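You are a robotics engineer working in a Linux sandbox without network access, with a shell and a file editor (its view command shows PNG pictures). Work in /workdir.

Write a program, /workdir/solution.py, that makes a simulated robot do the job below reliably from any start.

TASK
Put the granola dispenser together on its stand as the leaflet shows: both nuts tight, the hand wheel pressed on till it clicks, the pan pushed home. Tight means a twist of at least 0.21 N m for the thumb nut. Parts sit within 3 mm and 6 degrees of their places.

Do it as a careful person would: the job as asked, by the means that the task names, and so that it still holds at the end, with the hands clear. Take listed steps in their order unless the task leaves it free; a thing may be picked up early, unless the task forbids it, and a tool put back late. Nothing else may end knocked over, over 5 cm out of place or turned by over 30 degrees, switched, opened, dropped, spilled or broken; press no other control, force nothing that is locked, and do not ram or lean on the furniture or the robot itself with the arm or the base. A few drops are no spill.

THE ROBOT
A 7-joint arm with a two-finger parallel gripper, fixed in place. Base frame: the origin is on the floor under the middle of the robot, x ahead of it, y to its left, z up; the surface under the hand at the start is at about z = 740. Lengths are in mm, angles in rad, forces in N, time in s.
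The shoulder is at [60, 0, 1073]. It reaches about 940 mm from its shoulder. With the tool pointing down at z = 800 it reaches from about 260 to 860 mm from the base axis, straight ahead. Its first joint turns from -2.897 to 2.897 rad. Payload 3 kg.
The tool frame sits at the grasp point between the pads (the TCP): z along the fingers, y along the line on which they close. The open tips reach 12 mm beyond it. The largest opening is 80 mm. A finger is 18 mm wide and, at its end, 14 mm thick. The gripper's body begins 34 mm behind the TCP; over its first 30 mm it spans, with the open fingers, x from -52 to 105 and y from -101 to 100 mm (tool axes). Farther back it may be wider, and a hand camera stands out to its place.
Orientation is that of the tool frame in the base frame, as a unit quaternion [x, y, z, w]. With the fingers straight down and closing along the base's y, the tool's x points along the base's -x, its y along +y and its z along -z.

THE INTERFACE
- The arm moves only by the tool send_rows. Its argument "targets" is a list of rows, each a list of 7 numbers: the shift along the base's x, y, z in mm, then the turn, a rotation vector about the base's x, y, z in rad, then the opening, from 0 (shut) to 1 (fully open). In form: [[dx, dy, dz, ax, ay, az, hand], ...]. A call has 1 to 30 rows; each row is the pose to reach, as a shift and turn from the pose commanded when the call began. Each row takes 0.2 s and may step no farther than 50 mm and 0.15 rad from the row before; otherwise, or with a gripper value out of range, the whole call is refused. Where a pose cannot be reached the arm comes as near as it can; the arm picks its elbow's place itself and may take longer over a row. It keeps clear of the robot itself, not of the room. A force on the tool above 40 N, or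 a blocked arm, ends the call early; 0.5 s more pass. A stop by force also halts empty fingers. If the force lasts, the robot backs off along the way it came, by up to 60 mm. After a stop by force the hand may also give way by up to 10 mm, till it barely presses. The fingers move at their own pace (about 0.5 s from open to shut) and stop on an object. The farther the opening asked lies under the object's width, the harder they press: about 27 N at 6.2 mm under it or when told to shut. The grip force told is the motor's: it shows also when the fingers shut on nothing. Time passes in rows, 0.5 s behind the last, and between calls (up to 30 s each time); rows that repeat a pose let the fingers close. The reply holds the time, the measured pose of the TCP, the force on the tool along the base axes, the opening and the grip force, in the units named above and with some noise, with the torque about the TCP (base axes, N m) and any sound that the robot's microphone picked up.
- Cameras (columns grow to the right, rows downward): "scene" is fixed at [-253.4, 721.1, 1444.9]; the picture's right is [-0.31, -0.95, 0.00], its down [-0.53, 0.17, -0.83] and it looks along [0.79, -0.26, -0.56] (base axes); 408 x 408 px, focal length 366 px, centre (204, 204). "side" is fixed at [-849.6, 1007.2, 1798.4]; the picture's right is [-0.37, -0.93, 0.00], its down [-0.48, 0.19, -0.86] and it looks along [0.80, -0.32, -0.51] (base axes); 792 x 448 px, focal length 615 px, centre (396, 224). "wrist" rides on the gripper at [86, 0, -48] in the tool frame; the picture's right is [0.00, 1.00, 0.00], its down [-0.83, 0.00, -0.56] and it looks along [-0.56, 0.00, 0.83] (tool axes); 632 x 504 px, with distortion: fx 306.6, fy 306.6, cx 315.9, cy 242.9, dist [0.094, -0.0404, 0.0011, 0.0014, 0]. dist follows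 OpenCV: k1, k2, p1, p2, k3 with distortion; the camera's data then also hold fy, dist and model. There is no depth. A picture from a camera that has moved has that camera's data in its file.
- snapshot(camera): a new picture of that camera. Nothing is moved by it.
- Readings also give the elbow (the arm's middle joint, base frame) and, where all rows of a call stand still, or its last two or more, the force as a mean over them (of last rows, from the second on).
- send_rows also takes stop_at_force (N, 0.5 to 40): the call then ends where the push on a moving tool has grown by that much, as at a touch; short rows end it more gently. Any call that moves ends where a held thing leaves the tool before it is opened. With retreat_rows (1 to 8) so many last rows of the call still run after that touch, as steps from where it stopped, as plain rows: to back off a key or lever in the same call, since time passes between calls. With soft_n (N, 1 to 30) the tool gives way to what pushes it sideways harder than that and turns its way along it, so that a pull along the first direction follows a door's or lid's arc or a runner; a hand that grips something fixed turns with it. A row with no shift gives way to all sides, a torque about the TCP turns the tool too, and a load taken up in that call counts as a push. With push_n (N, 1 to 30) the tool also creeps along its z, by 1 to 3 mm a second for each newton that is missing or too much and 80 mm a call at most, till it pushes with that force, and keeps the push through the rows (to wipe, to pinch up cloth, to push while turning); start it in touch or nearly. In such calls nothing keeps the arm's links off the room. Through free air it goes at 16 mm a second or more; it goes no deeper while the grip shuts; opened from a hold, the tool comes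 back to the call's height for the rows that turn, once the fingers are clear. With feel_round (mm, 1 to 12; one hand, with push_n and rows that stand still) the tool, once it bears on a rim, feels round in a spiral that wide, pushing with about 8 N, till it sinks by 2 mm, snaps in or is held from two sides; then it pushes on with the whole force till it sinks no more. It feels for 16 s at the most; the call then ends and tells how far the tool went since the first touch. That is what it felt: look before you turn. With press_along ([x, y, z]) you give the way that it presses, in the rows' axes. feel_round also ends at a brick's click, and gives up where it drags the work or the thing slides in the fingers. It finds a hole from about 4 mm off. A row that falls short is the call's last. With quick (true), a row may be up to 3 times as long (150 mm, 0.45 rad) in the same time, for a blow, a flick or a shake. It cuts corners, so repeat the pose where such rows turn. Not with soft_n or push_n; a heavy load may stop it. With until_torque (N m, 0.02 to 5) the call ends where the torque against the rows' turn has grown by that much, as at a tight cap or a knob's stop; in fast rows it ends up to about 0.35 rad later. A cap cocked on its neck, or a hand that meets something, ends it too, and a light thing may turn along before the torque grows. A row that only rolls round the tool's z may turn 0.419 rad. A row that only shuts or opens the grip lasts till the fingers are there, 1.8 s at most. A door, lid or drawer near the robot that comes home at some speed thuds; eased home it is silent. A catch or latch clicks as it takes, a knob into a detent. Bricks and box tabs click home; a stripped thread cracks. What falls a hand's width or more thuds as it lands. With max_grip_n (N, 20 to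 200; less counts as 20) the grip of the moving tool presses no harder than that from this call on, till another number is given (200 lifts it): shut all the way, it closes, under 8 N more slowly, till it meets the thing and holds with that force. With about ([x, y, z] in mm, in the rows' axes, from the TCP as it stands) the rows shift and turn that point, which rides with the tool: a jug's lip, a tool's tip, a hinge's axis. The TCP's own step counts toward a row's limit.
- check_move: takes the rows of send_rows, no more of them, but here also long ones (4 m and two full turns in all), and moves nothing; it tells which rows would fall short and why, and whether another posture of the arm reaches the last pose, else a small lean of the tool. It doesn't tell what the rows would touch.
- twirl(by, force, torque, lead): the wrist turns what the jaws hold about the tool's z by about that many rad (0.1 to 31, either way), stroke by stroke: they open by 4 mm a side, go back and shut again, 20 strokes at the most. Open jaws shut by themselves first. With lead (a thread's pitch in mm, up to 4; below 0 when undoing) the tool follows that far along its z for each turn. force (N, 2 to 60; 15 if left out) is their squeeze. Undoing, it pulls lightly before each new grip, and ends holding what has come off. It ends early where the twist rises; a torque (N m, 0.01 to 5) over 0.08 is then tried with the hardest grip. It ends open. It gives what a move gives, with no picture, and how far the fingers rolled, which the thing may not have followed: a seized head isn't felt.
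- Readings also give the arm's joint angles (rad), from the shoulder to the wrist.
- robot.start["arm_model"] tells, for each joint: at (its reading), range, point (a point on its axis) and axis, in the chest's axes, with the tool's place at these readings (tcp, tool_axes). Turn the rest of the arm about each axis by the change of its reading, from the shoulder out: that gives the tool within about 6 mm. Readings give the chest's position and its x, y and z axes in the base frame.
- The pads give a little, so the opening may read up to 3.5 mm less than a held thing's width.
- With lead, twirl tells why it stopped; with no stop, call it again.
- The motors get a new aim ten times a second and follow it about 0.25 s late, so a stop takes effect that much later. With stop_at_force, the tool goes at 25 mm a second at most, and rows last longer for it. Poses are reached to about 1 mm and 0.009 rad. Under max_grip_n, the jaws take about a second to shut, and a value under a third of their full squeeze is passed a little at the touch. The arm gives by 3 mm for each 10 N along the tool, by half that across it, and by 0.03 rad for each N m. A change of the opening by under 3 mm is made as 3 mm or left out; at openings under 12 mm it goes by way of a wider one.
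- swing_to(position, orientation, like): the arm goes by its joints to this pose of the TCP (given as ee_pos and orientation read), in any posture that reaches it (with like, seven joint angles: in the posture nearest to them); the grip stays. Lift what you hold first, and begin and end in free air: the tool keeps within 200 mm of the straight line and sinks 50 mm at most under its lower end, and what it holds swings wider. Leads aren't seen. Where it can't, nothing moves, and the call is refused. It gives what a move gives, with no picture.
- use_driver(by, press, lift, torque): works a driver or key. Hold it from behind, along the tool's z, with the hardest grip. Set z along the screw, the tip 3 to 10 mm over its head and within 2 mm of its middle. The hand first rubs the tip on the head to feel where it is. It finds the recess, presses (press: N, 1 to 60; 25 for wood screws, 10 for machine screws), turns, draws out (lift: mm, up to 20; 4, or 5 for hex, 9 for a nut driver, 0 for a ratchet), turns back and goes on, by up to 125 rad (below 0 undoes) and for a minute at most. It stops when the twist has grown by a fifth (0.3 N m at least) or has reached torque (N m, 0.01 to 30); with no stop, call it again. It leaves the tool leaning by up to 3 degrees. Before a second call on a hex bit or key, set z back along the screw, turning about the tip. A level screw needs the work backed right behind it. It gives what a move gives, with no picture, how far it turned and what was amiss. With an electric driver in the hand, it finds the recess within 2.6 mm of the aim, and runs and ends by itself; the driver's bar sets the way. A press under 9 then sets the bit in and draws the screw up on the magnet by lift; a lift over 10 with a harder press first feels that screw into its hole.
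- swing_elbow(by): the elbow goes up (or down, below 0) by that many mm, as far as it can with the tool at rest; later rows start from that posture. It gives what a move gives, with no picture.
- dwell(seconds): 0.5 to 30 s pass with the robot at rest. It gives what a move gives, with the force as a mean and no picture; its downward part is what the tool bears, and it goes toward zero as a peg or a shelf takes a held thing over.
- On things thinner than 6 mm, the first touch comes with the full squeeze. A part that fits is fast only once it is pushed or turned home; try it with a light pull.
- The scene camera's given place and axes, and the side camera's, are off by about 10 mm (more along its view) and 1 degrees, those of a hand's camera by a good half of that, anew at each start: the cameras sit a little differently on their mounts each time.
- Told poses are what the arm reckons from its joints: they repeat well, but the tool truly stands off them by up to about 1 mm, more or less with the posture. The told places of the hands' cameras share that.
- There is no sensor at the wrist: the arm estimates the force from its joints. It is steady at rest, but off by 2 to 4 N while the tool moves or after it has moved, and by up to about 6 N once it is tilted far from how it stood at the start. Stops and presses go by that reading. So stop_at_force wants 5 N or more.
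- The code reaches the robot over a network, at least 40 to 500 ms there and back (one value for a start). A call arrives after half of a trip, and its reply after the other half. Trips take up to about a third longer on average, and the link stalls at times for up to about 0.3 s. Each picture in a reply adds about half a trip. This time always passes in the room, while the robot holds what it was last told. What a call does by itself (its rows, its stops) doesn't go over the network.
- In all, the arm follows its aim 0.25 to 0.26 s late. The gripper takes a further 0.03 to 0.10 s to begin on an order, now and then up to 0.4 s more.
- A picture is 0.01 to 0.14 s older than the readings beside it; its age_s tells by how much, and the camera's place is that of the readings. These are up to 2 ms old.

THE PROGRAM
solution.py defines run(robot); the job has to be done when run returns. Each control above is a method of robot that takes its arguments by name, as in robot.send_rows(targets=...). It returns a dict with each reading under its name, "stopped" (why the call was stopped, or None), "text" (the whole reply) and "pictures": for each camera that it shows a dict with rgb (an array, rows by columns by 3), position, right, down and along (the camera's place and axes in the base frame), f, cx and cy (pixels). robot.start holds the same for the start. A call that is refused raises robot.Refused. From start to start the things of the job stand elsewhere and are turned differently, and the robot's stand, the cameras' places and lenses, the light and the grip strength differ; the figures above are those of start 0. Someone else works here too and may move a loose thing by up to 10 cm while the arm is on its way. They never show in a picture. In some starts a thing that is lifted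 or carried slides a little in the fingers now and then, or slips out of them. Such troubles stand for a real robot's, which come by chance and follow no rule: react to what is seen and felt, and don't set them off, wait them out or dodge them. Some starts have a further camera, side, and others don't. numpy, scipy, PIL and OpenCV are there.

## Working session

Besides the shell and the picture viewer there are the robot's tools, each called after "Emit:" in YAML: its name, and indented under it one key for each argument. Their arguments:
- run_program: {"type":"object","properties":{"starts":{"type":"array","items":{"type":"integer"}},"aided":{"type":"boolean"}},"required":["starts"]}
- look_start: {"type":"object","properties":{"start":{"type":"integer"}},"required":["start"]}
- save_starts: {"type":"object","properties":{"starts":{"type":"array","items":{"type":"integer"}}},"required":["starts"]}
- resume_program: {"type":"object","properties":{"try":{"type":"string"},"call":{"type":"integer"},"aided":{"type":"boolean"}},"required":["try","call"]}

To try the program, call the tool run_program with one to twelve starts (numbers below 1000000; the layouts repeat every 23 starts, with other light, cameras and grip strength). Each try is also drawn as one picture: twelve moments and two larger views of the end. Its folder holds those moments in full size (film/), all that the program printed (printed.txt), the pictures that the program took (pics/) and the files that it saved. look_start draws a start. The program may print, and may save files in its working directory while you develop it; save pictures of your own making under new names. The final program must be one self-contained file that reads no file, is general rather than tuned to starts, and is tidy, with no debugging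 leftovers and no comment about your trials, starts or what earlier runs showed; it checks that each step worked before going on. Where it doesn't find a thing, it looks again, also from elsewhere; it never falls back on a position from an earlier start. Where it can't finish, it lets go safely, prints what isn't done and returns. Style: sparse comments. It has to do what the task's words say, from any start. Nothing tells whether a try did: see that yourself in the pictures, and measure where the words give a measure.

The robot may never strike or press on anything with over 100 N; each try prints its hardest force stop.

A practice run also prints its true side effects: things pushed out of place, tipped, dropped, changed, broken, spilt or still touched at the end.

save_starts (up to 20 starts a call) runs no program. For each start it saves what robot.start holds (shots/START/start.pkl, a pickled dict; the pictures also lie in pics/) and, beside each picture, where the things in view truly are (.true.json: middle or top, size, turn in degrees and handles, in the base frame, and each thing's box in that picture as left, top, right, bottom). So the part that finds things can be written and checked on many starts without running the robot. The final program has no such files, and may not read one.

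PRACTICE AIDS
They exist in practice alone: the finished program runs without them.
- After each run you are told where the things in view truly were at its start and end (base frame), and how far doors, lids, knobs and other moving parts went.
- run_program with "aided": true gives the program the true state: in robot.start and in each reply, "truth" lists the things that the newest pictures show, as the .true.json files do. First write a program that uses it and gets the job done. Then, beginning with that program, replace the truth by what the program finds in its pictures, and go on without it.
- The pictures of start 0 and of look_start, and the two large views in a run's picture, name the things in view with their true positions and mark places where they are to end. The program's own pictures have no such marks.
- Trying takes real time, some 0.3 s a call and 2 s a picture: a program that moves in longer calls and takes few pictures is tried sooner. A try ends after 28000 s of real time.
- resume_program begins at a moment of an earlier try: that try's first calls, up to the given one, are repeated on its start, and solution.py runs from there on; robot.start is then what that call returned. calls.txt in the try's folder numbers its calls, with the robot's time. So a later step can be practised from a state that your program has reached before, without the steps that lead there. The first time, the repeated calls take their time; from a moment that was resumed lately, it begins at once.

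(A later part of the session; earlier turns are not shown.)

View /workdir/tmp/a.png

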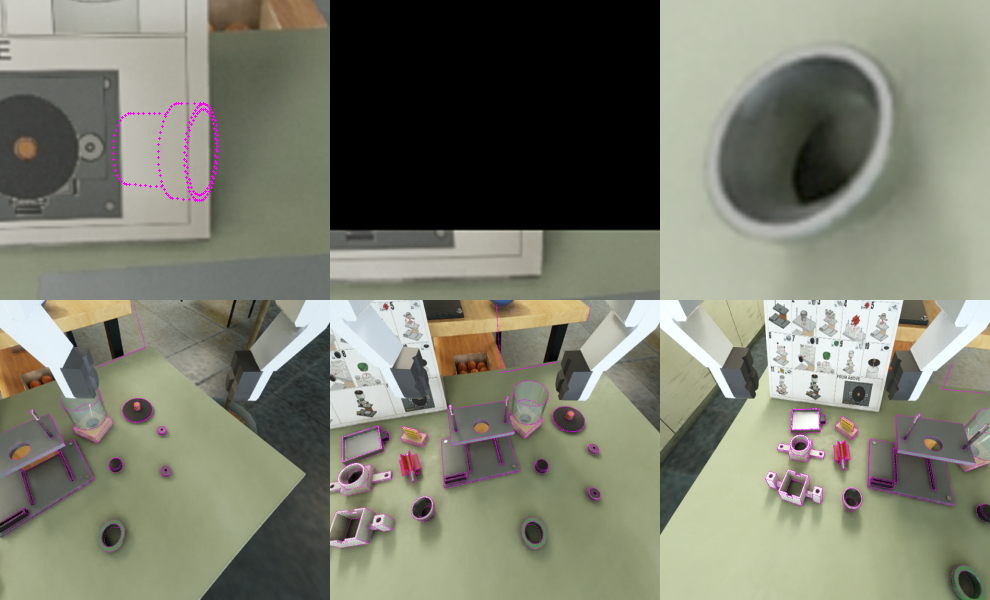

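```bash
cd /workdir; wc -l src/*; cat src/a_head.py src/b_solid.py src/c_parts.py
```

```text
   68 src/a_head.py
  182 src/b_solid.py
  120 src/c_parts.py
   84 src/d_view.py
   57 src/e_fit.py
  254 src/e_seek.py
  138 src/f_arm.py
  101 src/g_move.py
  249 src/h_cell.py
   79 src/i_grips.py
  116 src/j_plan.py
  201 src/k_hand.py
  182 src/l_job.py
 1831 total
"""Assembles the granola dispenser in the order of its leaflet. Lengths are in mm."""
from copy import copy
from functools import cache, cached_property
from itertools import product

import cv2
import numpy as np
from scipy import ndimage
from scipy.spatial import ConvexHull
from scipy.spatial.transform import Rotation

TABLE = 740.0
X, Y, Z = np.eye(3)


# ---------------------------------------------------------------- frames

def unit(v):
    v = np.asarray(v, float)
    return v / np.maximum(np.linalg.norm(v, axis=-1, keepdims=True), 1e-12)


def shift(x=0.0, y=0.0, z=0.0):
    T = np.eye(4)
    T[:3, 3] = x, y, z
    return T


def turn(vector):
    T = np.eye(4)
    T[:3, :3] = cv2.Rodrigues(np.asarray(vector, float))[0]
    return T


def nudge(six):
    return shift(*six[:3]) @ turn(six[3:6])


def level(x, y, z, yaw):
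    return shift(x, y, z) @ turn(Z * yaw)


def inv(T):
    I = np.eye(4)
    I[:3, :3] = T[:3, :3].T
    I[:3, 3] = -T[:3, :3].T @ T[:3, 3]
    return I


def apply(T, points):
    return np.asarray(points, float) @ T[:3, :3].T + T[:3, 3]


def rotvec(T):
    return Rotation.from_matrix(T[:3, :3]).as_rotvec()


def yaw_of(T):
    return np.arctan2(T[1, 0], T[0, 0])


def wrap(angle):
    return (angle + np.pi) % (2 * np.pi) - np.pi


def gap(A, B):
    """Distance and angle between two poses."""
    return np.linalg.norm(A[:3, 3] - B[:3, 3]), np.linalg.norm(rotvec(inv(A) @ B))


# ---------------------------------------------------------------- solids

def line_points(a, b, step):
    n = max(1, int(np.linalg.norm(b - a) / step + 0.37))
    points = a + (np.arange(n)[:, None] + 0.5) / n * (b - a)
    return points, np.tile(unit(b - a), (n, 1))


def circle_points(r, z, step):
    n = max(12, int(2 * np.pi * r / step))
    a = np.arange(n) * 2 * np.pi / n
    return np.c_[r * np.cos(a), r * np.sin(a), np.full(n, z)], np.c_[-np.sin(a), np.cos(a), np.zeros(n)]


class Box:
    drawn = False

    def __init__(self, xs, ys, zs, colour, frame=np.eye(4)):
        self.lo, self.hi = np.sort(np.array([xs, ys, zs], float)).T
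        self.colour, self.frame, self.lines = colour, frame, {}

    def edges(self, eye, step):
        if step not in self.lines:
            self.lines[step] = []
            for k in range(3):
                for u in (self.lo, self.hi):
                    for v in (self.lo, self.hi):
                        a = self.lo.copy()
                        a[k - 1], a[k - 2] = u[k - 1], v[k - 2]
                        b = a.copy()
                        b[k] = self.hi[k]
                        self.lines[step].append(line_points(a, b, step))
        return self.lines[step]

    def cast(self, eye, rays):
        rays = np.where(np.abs(rays) < 1e-9, 1e-9, rays)
        a, b = (self.lo - eye) / rays, (self.hi - eye) / rays
        near = np.minimum(a, b)
        t = near.max(1)
        t[(t > np.maximum(a, b).min(1)) | (t < 0)] = np.inf
        return t, np.eye(3)[near.argmax(1)]

    def distance(self, points):
        out = np.maximum(self.lo - points, points - self.hi)
        return np.linalg.norm(np.maximum(out, 0), axis=1) + np.minimum(out.max(1), 0)


class Lathe:
    """A profile of (radius, z) turned about z."""
    drawn = False

    def __init__(self, profile, colour, frame=np.eye(4)):
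        self.profile, self.colour, self.frame = np.array(profile, float), colour, frame
        self.lo = np.array([-1, -1, 0]) * self.profile[:, 0].max() + Z * self.profile[:, 1].min()
        self.hi = np.array([1, 1, 0]) * self.profile[:, 0].max() + Z * self.profile[:, 1].max()

    def segments(self):
        return zip(self.profile[:-1], self.profile[1:])

    def edges(self, eye, step):
        found = [circle_points(r, z, step) for r, z in self.profile if r > 0]
        for (r0, z0), (r1, z1) in self.segments():
            if abs(z1 - z0) > 2:
                c = (r0 + (r1 - r0) / (z1 - z0) * (eye[2] - z0)) / max(np.hypot(*eye[:2]), 1e-6)
                for side in (-1, 1) if abs(c) < 1 else ():
                    a = np.arctan2(eye[1], eye[0]) + side * np.arccos(c)
                    out = np.array([np.cos(a), np.sin(a), 0])
                    found.append(line_points(out * r0 + Z * z0, out * r1 + Z * z1, step))
        return found

    def cast(self, eye, rays):
        best, normal = np.full(len(rays), np.inf), np.zeros((len(rays), 3))
        with np.errstate(all='ignore'):
            for (r0, z0), (r1, z1) in self.segments():
                if abs(z1 - z0) < 0.1:
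                    roots = [(z0 - eye[2]) / rays[:, 2]]
                else:
                    slope = (r1 - r0) / (z1 - z0)
                    r = r0 + slope * (eye[2] - z0)
                    a = rays[:, 0] ** 2 + rays[:, 1] ** 2 - (slope * rays[:, 2]) ** 2
                    b = rays[:, :2] @ eye[:2] - r * slope * rays[:, 2]
                    root = np.sqrt(b * b - a * (eye[:2] @ eye[:2] - r * r))
                    roots = [(-b - root) / a, (-b + root) / a]
                for t in roots:
                    p = eye + t[:, None] * rays
                    r = np.hypot(p[:, 0], p[:, 1])
                    if len(roots) == 1:
                        hit = (r - r0) * (r - r1) <= 0
                    else:
                        hit = (p[:, 2] - z0) * (p[:, 2] - z1) <= 0
                    hit &= (t > 0) & (t < best)
                    best[hit] = t[hit]
                    normal[hit] = unit(np.c_[p[hit, :2] / r[hit, None] * (z1 - z0), np.full(hit.sum(), r0 - r1)])
        return best, normal

    def distance(self, points):
        p = np.c_[np.hypot(points[:, 0], points[:, 1]), points[:, 2]]
        best, inside = np.full(len(p), np.inf), np.zeros(len(p), bool)
        for a, b in self.segments():
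            t = np.clip((p - a) @ (b - a) / ((b - a) @ (b - a)), 0, 1)
            best = np.minimum(best, np.linalg.norm(p - a - t[:, None] * (b - a), axis=1))
            if a[1] != b[1]:
                r = a[0] + (p[:, 1] - a[1]) * (b[0] - a[0]) / (b[1] - a[1])
                inside ^= ((a[1] > p[:, 1]) != (b[1] > p[:, 1])) & (p[:, 0] < r)
        return np.where(inside, -best, best)


class Hole:
    """The rim of a bore: an edge that hides nothing."""
    drawn = True

    def __init__(self, x, y, z, r):
        self.r, self.frame = r, shift(x, y, z)

    def edges(self, eye, step):
        return [circle_points(self.r, 0, step)]


def rod(r, z0, z1, colour, frame=np.eye(4)):
    return Lathe([(0, z0), (r, z0), (r, z1), (0, z1)], colour, frame)


def walls(xs, ys, zs, thick, colour):
    return [Box((xs[0], xs[0] + thick), ys, zs, colour), Box((xs[1] - thick, xs[1]), ys, zs, colour),
            Box(xs, (ys[0], ys[0] + thick), zs, colour), Box(xs, (ys[1] - thick, ys[1]), zs, colour)]


def moved(solids, T):
    copies = [copy(solid) for solid in solids]
    for solid in copies:
        solid.frame = T @ solid.frame
    return copies


def cast(things, eye, rays):
    """Depth, normal and colour where the rays first meet one of the (solids, pose) pairs."""
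    depth, normal = np.full(len(rays), np.inf), np.zeros((len(rays), 3))
    colour = np.full(len(rays), 'table', dtype='U8')
    for solids, T in things:
        for solid in solids:
            if solid.drawn:
                continue
            F = T @ solid.frame
            to_middle = apply(F, (solid.lo + solid.hi) / 2) - eye
            near = np.flatnonzero(to_middle @ to_middle - (rays @ to_middle) ** 2
                                  < np.sum((solid.hi - solid.lo) ** 2) / 4 + 1)
            if len(near):
                t, n = solid.cast(apply(inv(F), eye), rays[near] @ F[:3, :3])
                hit = t < depth[near]
                depth[near[hit]], normal[near[hit]], colour[near[hit]] = t[hit], n[hit] @ F[:3, :3].T, solid.colour
    return depth, normal, colour


def edge_points(solids, eye, step):
    points, tangents, drawn = [], [], []
    for solid in solids:
        for p, t in solid.edges(apply(inv(solid.frame), eye), step):
            points.append(apply(solid.frame, p))
            tangents.append(t @ solid.frame[:3, :3].T)
            drawn.append(np.full(len(p), solid.drawn))
    return np.vstack(points), np.vstack(tangents), np.concatenate(drawn)


def visible_edges(solids, eye, step, others=()):
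    """Points and tangents of the edges seen from the eye; all in the frame of the solids."""
    points, tangents, drawn = edge_points(solids, eye, step)
    own, n = [(solids, np.eye(4))], len(points)
    reach = np.linalg.norm(points - eye, axis=1)
    across = unit(np.cross(tangents, points - eye))
    rays = unit(np.vstack([points, points + 0.3 * across, points - 0.3 * across]) - eye)
    depth, normal, _ = cast(own, eye, rays)
    depth, normal = np.minimum(depth, 1e5).reshape(3, n), normal.reshape(3, n, 3)
    sharp = (np.abs(depth[1] - depth[2]) > 3) | (np.abs(np.sum(normal[1] * normal[2], 1)) < 0.85)
    keep = (depth[0] > reach - 1) & (depth[1:].min(0) > reach - 7) & (sharp | drawn)
    keep &= np.abs(np.sum(tangents * rays[:n], 1)) < 0.97
    keep = np.flatnonzero(keep)
    for side in (-1.5, 1.5) if others else ():
        hidden = cast(others, eye, unit(points[keep] + side * across[keep] - eye))[0] < reach[keep] - 2
        keep = keep[~hidden]
    return points[keep], tangents[keep]


# ---------------------------------------------------------------- the parts
# Each frame lies under the part's middle; the stand's x points to its right, its y to its back.

BASE_TOP, SHELF_TOP, STUD_X, STUD_TOP = 7.5, 114.4, 64.0, 183.0
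SLOT_X, SLOT_Y, SLOT_TOP, COLUMN_Y = -89.0, -62.0, 23.5, 54.0
PADDLE_AXIS, SHAFT_END = 21.0, 52.0


def both(a):
    return -a, a


def stand_solids():
    solids = [Box((-123.6, 94.3), (-75.3, 77.3), (0, BASE_TOP), 'grey'),
              Box(both(79.9), (-32.5, 71.7), (104.7, SHELF_TOP), 'grey'), Hole(0, 0, SHELF_TOP, 19.8),
              Box(both(44.6), (COLUMN_Y, 71.5), (BASE_TOP, 104.7), 'orange')]
    solids += walls((SLOT_X - 29.7, SLOT_X + 29.7), (SLOT_Y - 6.3, SLOT_Y + 6.3), (BASE_TOP, SLOT_TOP), 3.85, 'black')
    for k in (-1, 1):
        solids += [rod(3.9, SHELF_TOP, STUD_TOP, 'steel', shift(k * STUD_X)),
                   Box((k * 46, k * 50.8), (-49.1, COLUMN_Y), (BASE_TOP, 13.9), 'black')]
    return solids


def housing_solids():
    solids = []
    for k in (-1, 1):
        wall = (k * 25.6, k * 29)
        solids += [Box((k * 26.1, k * 29.4), both(29), (0, 44), 'white'), Box(both(29.4), wall, (0, 30.2), 'white'),
                   Box((6.8, 29.4), wall, (0, 44), 'white'), Box((-6.8, -29.4), wall, (0, 44), 'white'),
                   Box((k * 53.8, k * 74.4), both(10.3), (0, 44), 'white'), Hole(k * STUD_X, 0, 44, 4.8),
                   Box((k * 29.4, k * 53.8), both(4), (0, 19), 'white')]
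    return solids


def cover_solids():
    solids = [Box(both(29.3), both(29), (0, 23.1), 'white'), Hole(0, 0, 23.1, 18.7),
              Lathe([(28.8, 23.1), (28.8, 40), (24.4, 40), (24.4, 23.1), (28.8, 23.1)], 'white')]
    for k in (-1, 1):
        solids += [Box((k * 29.3, k * 74.8), both(9.9), (0, 7.6), 'white'), Hole(k * STUD_X, 0, 7.6, 4.8)]
    return solids


def paddle_solids():
    axis = shift(z=PADDLE_AXIS) @ turn(X * np.pi / 2)
    return [rod(6, -31, SHAFT_END, 'steel', axis), rod(8.7, -23.7, 23.7, 'red', axis)] + [
        Box(both(23.2), both(1.3), both(23.7), 'red', axis @ turn(Z * k * np.pi / 3)) for k in range(3)]


def tube(profile, colour):
    return [Lathe(profile + profile[:1], colour)]


SOLIDS = {
    'stand': stand_solids(),
    'leaflet': [Box(both(210), (0, 3), (0, 297), 'white', turn(X * -0.5))],
    'spout': tube([(15.8, 0), (18.5, 0), (18.5, 26.8), (24, 26.8), (24, 40), (21.3, 40), (15.8, 26.8)], 'steel'),
    'housing': housing_solids(),
    'paddle': paddle_solids(),
    'cover': cover_solids(),
    'nut': tube([(4.2, 0), (8, 0), (8, 4.5), (14.2, 4.5), (14.2, 14), (13.3, 15), (4.2, 15)], 'steel'),
    'wheel': [Lathe([(0, 0), (10.9, 0), (10.9, 9.5), (18.3, 9.5), (18.3, 21), (16.4, 23.5), (3, 25.2), (0, 25.5)], 'black')],
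    'collar': tube([(20.5, 0), (23.1, 0), (23.1, 13.9), (28.5, 13.9), (28.5, 23), (21.8, 23), (20.5, 21.4)], 'green'),
    'hopper': [Lathe([(19.4, 0), (19.4, 21.3), (52, 47.8), (52, 111.8), (51.9, 111.8), (51.9, 47.9),
                      (19.3, 21.4), (19.3, 0), (19.4, 0)], 'clear'), Hole(0, 0, 111.8, 52)],
    'drainer': [Box(both(42), both(42), (0, 22.2), 'wood')],
    'lid': [Lathe([(0, 0), (46.3, 0), (46.3, 7.6), (54, 7.6), (54, 10.8), (10.9, 15.4), (0, 15.4)], 'black'),
            rod(10.9, 15.4, 32, 'orange')],
    'tag': [Box(both(25), both(2), (0, 40), 'yellow')],
    'block': [Box(both(35), both(18), (0, 13.2), 'wood')],
    'pan': walls(both(45), both(50), (0, 13), 2.5, 'steel') + [
        Box(both(45), both(50), (0, 2), 'steel'), Box(both(13), (-69.6, -50), (2.2, 14.5), 'black')],
}

ROUND = ('spout', 'nut', 'wheel', 'collar', 'hopper', 'lid')
REPEATS = {'housing': 2, 'cover': 2, 'tag': 2, 'block': 2, 'drainer': 4}

# How far from upright a part that has fallen may come to rest, in degrees about its x.
TIPS = {'spout': (78, 180), 'nut': (36, 90, 180), 'wheel': (52, 90, 180), 'collar': (69, 90, 180),
        'hopper': (12, 24, 36, 46, 56, 68, 79, 90, 180), 'tag': (20, 45, 70, 90)}

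# The tag and the hopper wait in wooden blocks, this far above the table.
HOLDERS = {'tag': 'block', 'hopper': 'drainer'}
PERCH = {'tag': 4.0, 'hopper': 3.0}
SOUGHT = {holder: SOLIDS[holder] + moved(SOLIDS[part], shift(z=PERCH[part])) for part, holder in HOLDERS.items()}


def kind(name):
    return name.split()[-1]


@cache
def corners(name):
    return edge_points(SOLIDS[kind(name)], Z * 1e4, 1.5)[0]


def middle(name):
    return (corners(name).min(0) + corners(name).max(0)) / 2 * Z


def lying(name, tip):
    """A part tipped by this angle, resting on z = 0 with its middle over the origin."""
    T = turn(X * tip) @ shift(*-middle(name))
    return shift(z=-apply(T, corners(name))[:, 2].min()) @ T


def tip_of(pose):
    return np.arctan2(pose[2, 1], pose[2, 2])


def finger_solids(opening):
    """The fingers in the tool's frame, a little oversize."""
    solids = []
    for k in (-1, 1):
        at = shift(y=k * opening / 2)
        solids += [Box(both(9.5), (0, k * 15), (-6, 12), 'hand', at),
                   Box(both(11), (k * 4, k * 16), (-44, 0), 'hand', at @ shift(z=-3) @ turn(X * k * 0.36)),
                   Box(both(11), (0, k * 27), (-45, -28), 'hand', at)]
    return solids
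```

```bash
cd /workdir; cat src/d_view.py src/e_fit.py
```

```text
# ---------------------------------------------------------------- pictures

def camera_pose(picture):
    T = shift(*picture['position'])
    u, _, v = np.linalg.svd(np.array([picture['right'], picture['down'], picture['along']], float).T)
    T[:3, :3] = u @ v
    return T


class View:
    """A picture of the hand camera, with the poses of the camera and the tool."""

    def __init__(self, picture, tool_pose, camera, opening):
        self.rgb, self.tool, self.camera, self.opening = picture['rgb'], tool_pose, camera, opening
        self.image, self.maps = self.rgb.astype(np.float32), {}
        self.focal = np.array([picture['f'], picture.get('fy', picture['f'])])
        self.centre = np.array([picture['cx'], picture['cy']])
        self.dist = np.array(picture.get('dist', np.zeros(5)), float)

    def place_camera(self, camera):
        self.camera = camera
        self.__dict__.pop('fingers', None)

    def project(self, points):
        """Pixels of points given in the camera's frame."""
        z = np.maximum(points[..., 2], 1.0)
        x, y = np.clip(points[..., 0] / z, -1.4, 1.4), np.clip(points[..., 1] / z, -1.2, 1.2)
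        k1, k2, p1, p2, k3 = self.dist
        r2 = x * x + y * y
        radial = 1 + r2 * (k1 + r2 * (k2 + r2 * k3))
        uv = np.stack([x * radial + 2 * p1 * x * y + p2 * (r2 + 2 * x * x),
                       y * radial + p1 * (r2 + 2 * y * y) + 2 * p2 * x * y], -1)
        return uv * self.focal + self.centre - 0.5

    def inside(self, uv, margin=6):
        return np.all((uv > margin) & (uv < np.array(self.rgb.shape[1::-1]) - 1 - margin), -1)

    def normals(self, points, tangents):
        uv = self.project(points)
        along = unit(self.project(points + 0.2 * tangents) - uv)
        return uv, np.stack([-along[..., 1], along[..., 0]], -1)

    @cached_property
    def fingers(self):
        """The pixels that the fingers cover."""
        mask = np.zeros(self.rgb.shape[:2], np.uint8)
        for box in finger_solids(self.opening):
            corners = np.array(list(product(*zip(box.lo, box.hi))))
            uv = self.project(apply(inv(self.camera) @ self.tool @ box.frame, corners))
            cv2.fillConvexPoly(mask, cv2.convexHull(np.round(uv).astype(np.int32)), 1)
        return cv2.dilate(mask, np.ones((5, 5))) > 0

    @cached_property
    def edge_maps(self):
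        """How near each pixel lies to an edge, for eight directions of the edge's normal."""
        log = cv2.GaussianBlur(np.log(self.image + 50), (0, 0), 0.9)
        gx, gy = (cv2.Sobel(log, cv2.CV_32F, k, 1 - k) for k in (1, 0))
        maps = []
        for a in np.arange(8) * np.pi / 8:
            across = np.linalg.norm(gx * np.cos(a) + gy * np.sin(a), axis=2)
            along = np.linalg.norm(gy * np.cos(a) - gx * np.sin(a), axis=2)
            edge = np.clip((across - 1.5 * along - 0.06) / 0.3, 0, 1).astype(np.float32)
            maps.append(cv2.GaussianBlur(cv2.dilate(edge, np.ones((3, 3))), (0, 0), 1.3))
        return np.array(maps)

    def find_edges(self, uv, normal, reach):
        """Offset along each normal to the likeliest edge, and that edge's strength."""
        s = np.arange(-reach - 3, reach + 3.1, 0.5)
        along = np.c_[normal[:, 1], -normal[:, 0]]
        profile = 0
        for k in (-1.5, 0, 1.5):
            at = ((uv + k * along)[:, None] + s[:, None] * normal[:, None]).astype(np.float32)
            profile = profile + cv2.remap(self.image, at[..., 0], at[..., 1], cv2.INTER_CUBIC,
                                          borderMode=cv2.BORDER_REPLICATE) / 3
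        slope = ndimage.gaussian_filter1d(profile, 1.3, axis=1, order=1, mode='nearest') * 2
        g = np.linalg.norm(slope, axis=2) / (profile.mean((1, 2))[:, None] + 60) * 160
        peak = (g[:, 1:-1] >= g[:, :-2]) & (g[:, 1:-1] > g[:, 2:]) & (np.abs(s[1:-1]) <= reach)
        merit = peak * np.minimum(g[:, 1:-1], 12 + 0.2 * g[:, 1:-1]) * np.exp(-(s[1:-1] / reach) ** 2 * 1.5)
        i, rows = merit.argmax(1) + 1, np.arange(len(uv))
        a, b, c = g[rows, i - 1], g[rows, i], g[rows, i + 1]
        offset = s[i] + 0.25 * np.clip((a - c) / np.minimum(a - 2 * b + c, -1e-6), -1, 1)
        return offset, np.where(merit.max(1) > 0, b, 0)


# ---------------------------------------------------------------- fitting shapes to pictures

ON_TABLE = np.array([8, 8, 0.3, 0.002, 0.002, 0.15])
LOOSE = np.array([8, 8, 8, 0.15, 0.15, 0.15])
IN_HAND = np.array([1.5, 1.5, 1.5, 0.02, 0.02, 0.02])
SEATED = np.array([1, 1, 1, 0.02, 0.02, 0.02])
FIXED = np.array([0.4, 0.4, 0.25, 0.0005, 0.0005, 0.002])


def outline(solids, pose, view, camera, others, step):
    """The visible edges of a thing: their points, pixels and normals in the picture."""
    to_camera = inv(camera) @ pose
    points, tangents = visible_edges(solids, inv(to_camera)[:3, 3], step, [(s, inv(pose) @ T) for s, T in others])
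    uv, normal = view.normals(apply(to_camera, points), tangents @ to_camera[:3, :3].T)
    seen = view.inside(uv) & (apply(to_camera, points)[:, 2] > 20)
    seen[seen] = ~view.fingers[tuple(np.round(uv[seen]).astype(int).T[::-1])]
    return points[seen], uv[seen], normal[seen]


def fit(solids, guess, views, spread, others=(), reaches=(6, 4, 2.5, 2), step=3.0, play=None):
    """The pose that lays a thing's edges on those in the pictures, and the share of them that is found there.

    spread is the doubt about the guess, in the thing's frame. With play, the doubt about the camera's
    mount, the views' cameras are corrected as well.
    """
    weight = 1 / np.r_[spread, np.full(6, 1e-6) if play is None else play] ** 2
    state, cameras = np.zeros(12), [view.camera for view in views]
    for reach in reaches:
        pose, rows = guess @ nudge(state[:6]), []
        for view, camera in zip(views, cameras):
            camera = camera @ nudge(state[6:])
            points, uv, normal = outline(solids, pose, view, camera, others, step)
            if len(points) < 4:
                continue
            to_camera = inv(camera) @ pose
            seen = apply(to_camera, points)
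            slope = np.stack([np.sum((view.project(seen + 0.01 * e) - uv) * normal, 1) for e in (X, Y, Z)], 1) * 100
            own = slope @ to_camera[:3, :3]
            rows.append(np.c_[own, np.cross(points, own), -slope, -np.cross(seen, slope),
                              np.transpose(view.find_edges(uv, normal, reach))])
        if not rows:
            return guess, 0.0
        rows = np.vstack(rows)
        coarse = np.maximum(1, 0.28 * np.linalg.norm(rows[:, :3], axis=1))
        J, offset, strength = rows[:, :12] / coarse[:, None], rows[:, 12] / coarse, rows[:, 13]
        change = np.zeros(12)
        for _ in range(8):
            w = np.clip((strength - 1.5) / 6, 0, 1) / (1 + ((offset - J @ change) / (reach / 4)) ** 2)
            change = np.linalg.solve(J.T @ (J * w[:, None]) + np.diag(weight), J.T @ (w * offset) - weight * state)
        state += change
    if play is not None:
        for view in views:
            view.place_camera(view.camera @ nudge(state[6:]))
    found = (np.abs(offset - J @ change) < 0.9) & (strength > 2.5)
    return guess @ nudge(state[:6]), found.sum() / (len(found) + 6)
```

```bash
cd /workdir; cat src/e_seek.py
```

```text
# ---------------------------------------------------------------- finding things

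# Log red/green, log blue/green and log brightness against the table's: means, then spreads.
COLOURS = {
    'table': (0, 0, 0, 0.035, 0.045, 0.45), 'red': (1.15, 0.1, -1.25, 0.42, 0.18, 0.9),
    'yellow': (0.28, -0.76, -0.15, 0.11, 0.25, 0.65), 'wood': (0.26, -0.05, -0.3, 0.075, 0.11, 0.55),
    'green': (-0.45, -0.26, -0.8, 0.12, 0.13, 0.9), 'white': (0.08, 0.16, 0.05, 0.055, 0.075, 0.6),
    'black': (0.07, 0.2, -1.55, 0.09, 0.1, 0.42), 'orange': (0.55, -0.38, -0.6, 0.13, 0.18, 0.8),
    'steel': (0.04, 0.2, -0.4, 0.07, 0.1, 1.1), 'grey': (0.03, 0.22, -0.72, 0.055, 0.065, 0.42),
    'clear': (-0.01, 0.1, -0.27, 0.08, 0.1, 0.45),
}

# The patch by which a thing is spotted: colour, height and radius.
MARKS = {
    'stand': ('grey', 40, 70), 'spout': ('steel', 35, 22), 'housing': ('white', 28, 42), 'paddle': ('red', 25, 20),
    'cover': ('white', 22, 38), 'nut': ('steel', 13, 12), 'wheel': ('black', 20, 16), 'collar': ('green', 20, 26),
    'drainer': ('wood', 18, 36), 'lid': ('black', 11, 45), 'block': ('yellow', 26, 20), 'pan': ('steel', 5, 40),
    'hopper': ('clear', 52, 52), 'tag': ('yellow', 10, 22),
}


def tints(rgb):
    log = np.log(rgb + 4) - 0.35 * np.log(275 - rgb)
    return np.stack([log[..., 0] - log[..., 1], log[..., 2] - log[..., 1], log[..., 1]], -1)


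def likeness(tint, colour):
    mean, spread = np.split(np.array(COLOURS[colour]), 2)
    return np.exp(-0.5 * np.sum(((tint - mean) / spread) ** 2, -1))


def pixels(view, points):
    uv = view.project(apply(inv(view.camera), points))
    u, v = np.clip(np.round(uv).astype(int), 0, np.array(view.rgb.shape[1::-1]) - 1).T
    return u.T, v.T, view.inside(uv, 2)


def unhidden(view, points, others):
    eye = view.camera[:3, 3]
    u, v, seen = pixels(view, points)
    seen &= ~view.fingers[v, u]
    seen[seen] = cast(others, eye, unit(points[seen] - eye))[0] > np.linalg.norm(points[seen] - eye, axis=1)
    return seen


def colour_marks(solids, pose, view, others, table, offsets=np.zeros((1, 3))):
    """For points on a thing, shifted by each offset: how far the picture has their colour and not the table's."""
    box = np.vstack([apply(s.frame, [s.lo, s.hi]) for s in solids if not s.drawn])
    aims = apply(pose, np.random.default_rng(0).uniform(box.min(0), box.max(0), (200, 3)))
    eye = view.camera[:3, 3]
    rays = unit(aims - eye)
    depth, _, colour = cast([(solids, pose)], eye, rays)
    points, colour = eye + rays[depth < np.inf] * depth[depth < np.inf, None], colour[depth < np.inf]
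    seen, marks = unhidden(view, points, others), [np.zeros((len(offsets), 3))]
    for name in set(colour[seen]):
        u, v, _ = pixels(view, points[seen & (colour == name)] + offsets[:, None])
        marks.append(table.colour_map(view, name)[v, u])
    return np.hstack(marks)


def judge(solids, guess, views, others, table, spread=ON_TABLE, **options):
    """Fits a thing, and marks the fit from 0 to 1 by edges and colours. The spread is in the room's axes."""
    place = shift(*guess[:3, 3])
    pose, share = fit(moved(solids, inv(place) @ guess), place, views, spread, others, **options)
    pose = pose @ inv(place) @ guess
    colours = np.hstack([colour_marks(solids, pose, view, others, table) for view in views]).mean()
    return pose, share * min(1, colours / 0.55)


class Tabletop:
    """The table's tint in the hand camera, and its outline."""

    def __init__(self, views):
        self.tint = np.median(np.vstack([tints(view.image[:250:4, ::4]).reshape(-1, 3) for view in views]), 0)
        grid = np.mgrid[-600:1400:8, -1200:1200:8, 0:1][..., 0].transpose(1, 2, 0) + Z * TABLE
        bare = np.zeros(grid.shape[:2], bool)
        for view in views:
            u, v, seen = pixels(view, grid)
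            bare |= seen & (likeness(tints(cv2.blur(view.image, (5, 5))[v, u]) - self.tint, 'table') > 0.08)
        labels, _ = ndimage.label(ndimage.binary_opening(bare, iterations=3))
        largest = labels == np.bincount(labels[labels > 0]).argmax()
        self.sides = ConvexHull(grid[largest][:, :2]).equations

    def margin(self, points):
        return -np.max(points[..., :2] @ self.sides[:, :2].T + self.sides[:, 2], -1)

    def colour_map(self, view, colour):
        if colour not in view.maps:
            tint = tints(view.image) - self.tint
            like = likeness(tint, colour)
            view.maps[colour] = like / (like + 0.05 + (colour != 'clear') * likeness(tint, 'table'))
        return view.maps[colour]


def spots(kind, views, others, table, centre, radius, count):
    """The places on the table with most of a thing's colour, each with the view that shows it best."""
    colour, height, size = MARKS[kind]
    step = max(4, size / 5)
    span = np.arange(-radius, radius + step, step)
    grid = np.stack(np.meshgrid(span + centre[0], span + centre[1], [TABLE + height]), -1)[:, :, 0]
    points, votes, weights = grid.reshape(-1, 3), [], []
    for view in views:
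        u, v, seen = pixels(view, points)
        eye = view.camera[:3, 3]
        ground = eye + (points - eye) * (eye[2] - TABLE) / (eye[2] - TABLE - height)
        seen[seen] = table.margin(ground[seen]) > 12
        seen[seen] = unhidden(view, ground[seen], others)
        tint = tints(view.image[v, u]) - table.tint
        like = likeness(tint, colour)
        vote = like / (like + 0.15 + likeness(tint, 'table')) * seen
        inner, outer, share = (ndimage.gaussian_filter(a.reshape(grid.shape[:2]), k * size / step, mode='constant')
                               for a, k in ((vote, 0.55), (vote, 1.6), (seen * 1.0, 0.7)))
        votes.append(inner - 0.8 * outer)
        weights.append(share ** 3 / np.linalg.norm(grid - view.camera[:3, 3], axis=2))
    score, found = np.max(votes, 0), []
    while len(found) < count and score.max() > 0.03:
        p = np.unravel_index(score.argmax(), score.shape)
        found.append((np.r_[grid[p][:2], TABLE], views[np.argmax([w[p] for w in weights])]))
        score[np.linalg.norm(grid - grid[p], axis=2) < size + 10] = 0
    return found


def lattice(span, pitch, u=X, v=Y):
    line = np.linspace(-span, span, 2 * int(span / pitch) + 1)
    return (line[:, None, None] * u + line[:, None] * v).reshape(-1, 3)


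def ranked(solids, views, others, table, poses, offsets, step):
    """The poses, each at its best offset, by how well their edges and colours meet the pictures'."""
    found = []
    for pose in poses:
        score = 0
        for view in views:
            points, _, normal = outline(solids, pose, view, view.camera, others, step)
            u, v, seen = pixels(view, apply(pose, points) + offsets[:, None])
            way = np.round(np.arctan2(normal[:, 1], normal[:, 0]) / np.pi * 8).astype(int) % 8
            score += (view.edge_maps[way, v, u] * seen).sum(1) / (seen.sum(1) + 8)
            score += colour_marks(solids, pose, view, others, table, offsets).mean(1)
        found.append((score.max(), shift(*offsets[score.argmax()]) @ pose))
    return [pose for _, pose in sorted(found, key=lambda f: -f[0])]


def rough_poses(solids, view, others, table, spot, span, rests):
    poses = [shift(*spot) @ rest for rest in rests]
    return ranked(solids, [view], others, table, poses, lattice(span, max(2.5, span / 9)), max(4, span / 5))


def rests_of(name, fallen=False):
    """The ways in which a thing may rest on the table."""
    rests = []
    for tip in (0, *TIPS.get(name, ()) * fallen):
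        yaws = np.arange(0, 2 * np.pi / (1 if tip else REPEATS.get(name, 1)), min(0.2, 5.5 / MARKS[name][2]) + 0.1 * (tip > 0))
        rests += [turn(Z * yaw) @ lying(name, np.radians(tip)) for yaw in ([0] if name in ROUND and tip % 180 == 0 else yaws)]
    return rests


def seek_in_hand(solids, view, others, table, in_hand):
    """How a part lies in the fingers, where it may have slid or pivoted, and the share of its edges found."""
    def refined(guess):
        return fit(solids, guess, [view], IN_HAND, others, (10, 6, 4, 3, 2), 1.5)

    fits = [refined(view.tool @ in_hand)]
    if fits[0][1] < 0.7:
        poses = [view.tool @ turn(Y * a) @ in_hand for a in np.arange(-0.5, 0.51, 0.025)]
        offsets = lattice(12, 0.9, view.tool[:3, 0], view.tool[:3, 2])
        fits += map(refined, ranked(solids, [view], others, table, poses, offsets, 3)[:5])
    pose, share = max(fits, key=lambda f: f[1] + 0.05 * (f is fits[0]) - 0.5 * gap(f[0], view.tool @ in_hand)[1])
    return inv(view.tool) @ pose, share


def seek_edge_on(view, table, in_hand):
    """How far the tag has slid in the fingers. Held by its faces, it shows only where its yellow strip ends."""
    tag = view.tool @ in_hand
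    eye = apply(inv(tag), view.camera[:3, 3])
    ahead = unit((middle('tag') - eye) * [1, 0, 1])
    aside = np.cross(Y, ahead)
    slopes = np.arange(-0.6, 0.6, 0.001)
    u, v, _ = pixels(view, apply(tag, eye * [1, 0, 1] + (ahead + slopes[:, None] * aside) * np.linalg.norm(middle('tag') - eye)))
    tint = tints(cv2.blur(view.image, (3, 3))[v, u]) - table.tint
    runs, count = ndimage.label(ndimage.binary_closing(tint[:, 0] - tint[:, 1] > 0.5, iterations=25))
    if not count:
        return in_hand
    ends = slopes[runs == np.bincount(runs[runs > 0]).argmax()][[0, -1]]
    slides = lattice(14, 0.2, X, Z)
    rays = slides[:, None] + np.array(list(product(both(25), [0], (0, 40)))) - eye
    seen = (rays @ aside) / (rays @ ahead)
    misfit = np.hypot(seen.min(1) - ends[0], seen.max(1) - ends[1]) + 0.001 * np.linalg.norm(slides, axis=1)
    return in_hand @ shift(*slides[misfit.argmin()]) if misfit.min() < 0.025 else in_hand


def top_up(pose, views):
    """The tag's pose, turned so that its printed half is its top."""
    band = np.mgrid[-20:21:1.5, 0:1, 26:33][:, :, 0].T
    over = shift(*middle('tag')) @ turn(Y * np.pi) @ shift(*-middle('tag'))

    def contrast(T, view):
        facing = unit(apply(inv(T), view.camera[:3, 3]))[1]
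        u, v, _ = pixels(view, apply(T, band + 2 * np.sign(facing) * Y))
        return np.abs(np.diff(view.image[v, u, 1])).mean() * abs(facing)

    return max(pose, pose @ over, key=lambda T: sum(contrast(T, view) for view in views))


def seek(name, views, others, table, centre, radius, rests, count=7):
    """The best pose of a thing within radius of centre, and a mark from 0 to 1 for it."""
    solids, size = SOUGHT.get(name, SOLIDS[name]), MARKS[name][2]
    best, best_mark = None, 0.0
    for spot, view in spots(name, views, others, table, centre, radius, count):
        for guess in rough_poses(solids, view, others, table, spot, 0.7 * size + 6, rests)[:3]:
            pose, mark = judge(solids, guess, views, others, table, step=max(3, size / 14))
            if mark > best_mark and clearance(placed(pose, body_balls(solids)), others, 0, 0) > -4:
                best, best_mark = pose, mark
        if best_mark > 0.72:
            break
    return best, best_mark


def seek_closely(name, views, others, table, poses):
    """As seek, in close views of a part that is near one of the poses, but may lean or lie on something."""
    solids, size = SOLIDS[name], MARKS[name][2]
    pitch = max(2, size / 12)
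    offsets = np.vstack([lattice(5 * pitch, pitch) + Z * z for z in np.arange(0, 24, pitch)])
    best, best_mark = None, 0.0
    for guess in ranked(solids, views, others, table, poses, offsets, max(3, size / 6))[:6]:
        for spread, lift, bonus in ((LOOSE, 0, 0), (ON_TABLE, TABLE - apply(guess, corners(name))[:, 2].min(), 0.04)):
            if lift > -5:
                pose, mark = judge(solids, shift(z=lift) @ guess, views, others, table, spread,
                                   reaches=(12, 8, 5, 3, 2, 2), step=max(1.5, size / 16))
                if mark + bonus > best_mark:
                    best, best_mark = pose, mark + bonus
    return best, best_mark


def seek_leaflet(views, stand, table):
    """The leaflet's board is an obstacle behind the work: white inside its border, and not outside."""
    board = SOLIDS['leaflet'][0]
    half, along, up = board.hi[0], np.linspace(-1, 1, 17), np.linspace(15, 120, 4)
    inner, outer = (apply(board.frame, [(half * a, 0, -k) for a in along]
                          + [(side * (half + k), 0, h) for side in (-1, 1) for h in up]) for k in (-7, 7))
    offsets = np.mgrid[-500:500:10, 60:400:7, 0:1].reshape(3, -1).T
    whites = [cv2.blur(likeness(tints(view.image) - table.tint, 'white'), (3, 3)) for view in views]
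    found = []
    for yaw in np.arange(-0.4, 0.41, 0.04):
        contrast, seen = 0, 1e-6
        for view, white in zip(views, whites):
            (u, v, a), (s, t, b) = (pixels(view, apply(stand, apply(turn(Z * yaw), p) + offsets[:, None]))
                                    for p in (inner, outer))
            clear = a & b & ~view.fingers[v, u] & ~view.fingers[t, s]
            contrast, seen = contrast + (white[v, u] - white[t, s]) * clear, seen + clear
        score = np.mean(contrast / seen, 1)
        found.append((score.max(), stand @ level(*offsets[score.argmax()], yaw)))
    return fit(SOLIDS['leaflet'], max(found, key=lambda f: f[0])[1], views, ON_TABLE, step=8, reaches=(8, 5, 3))
```

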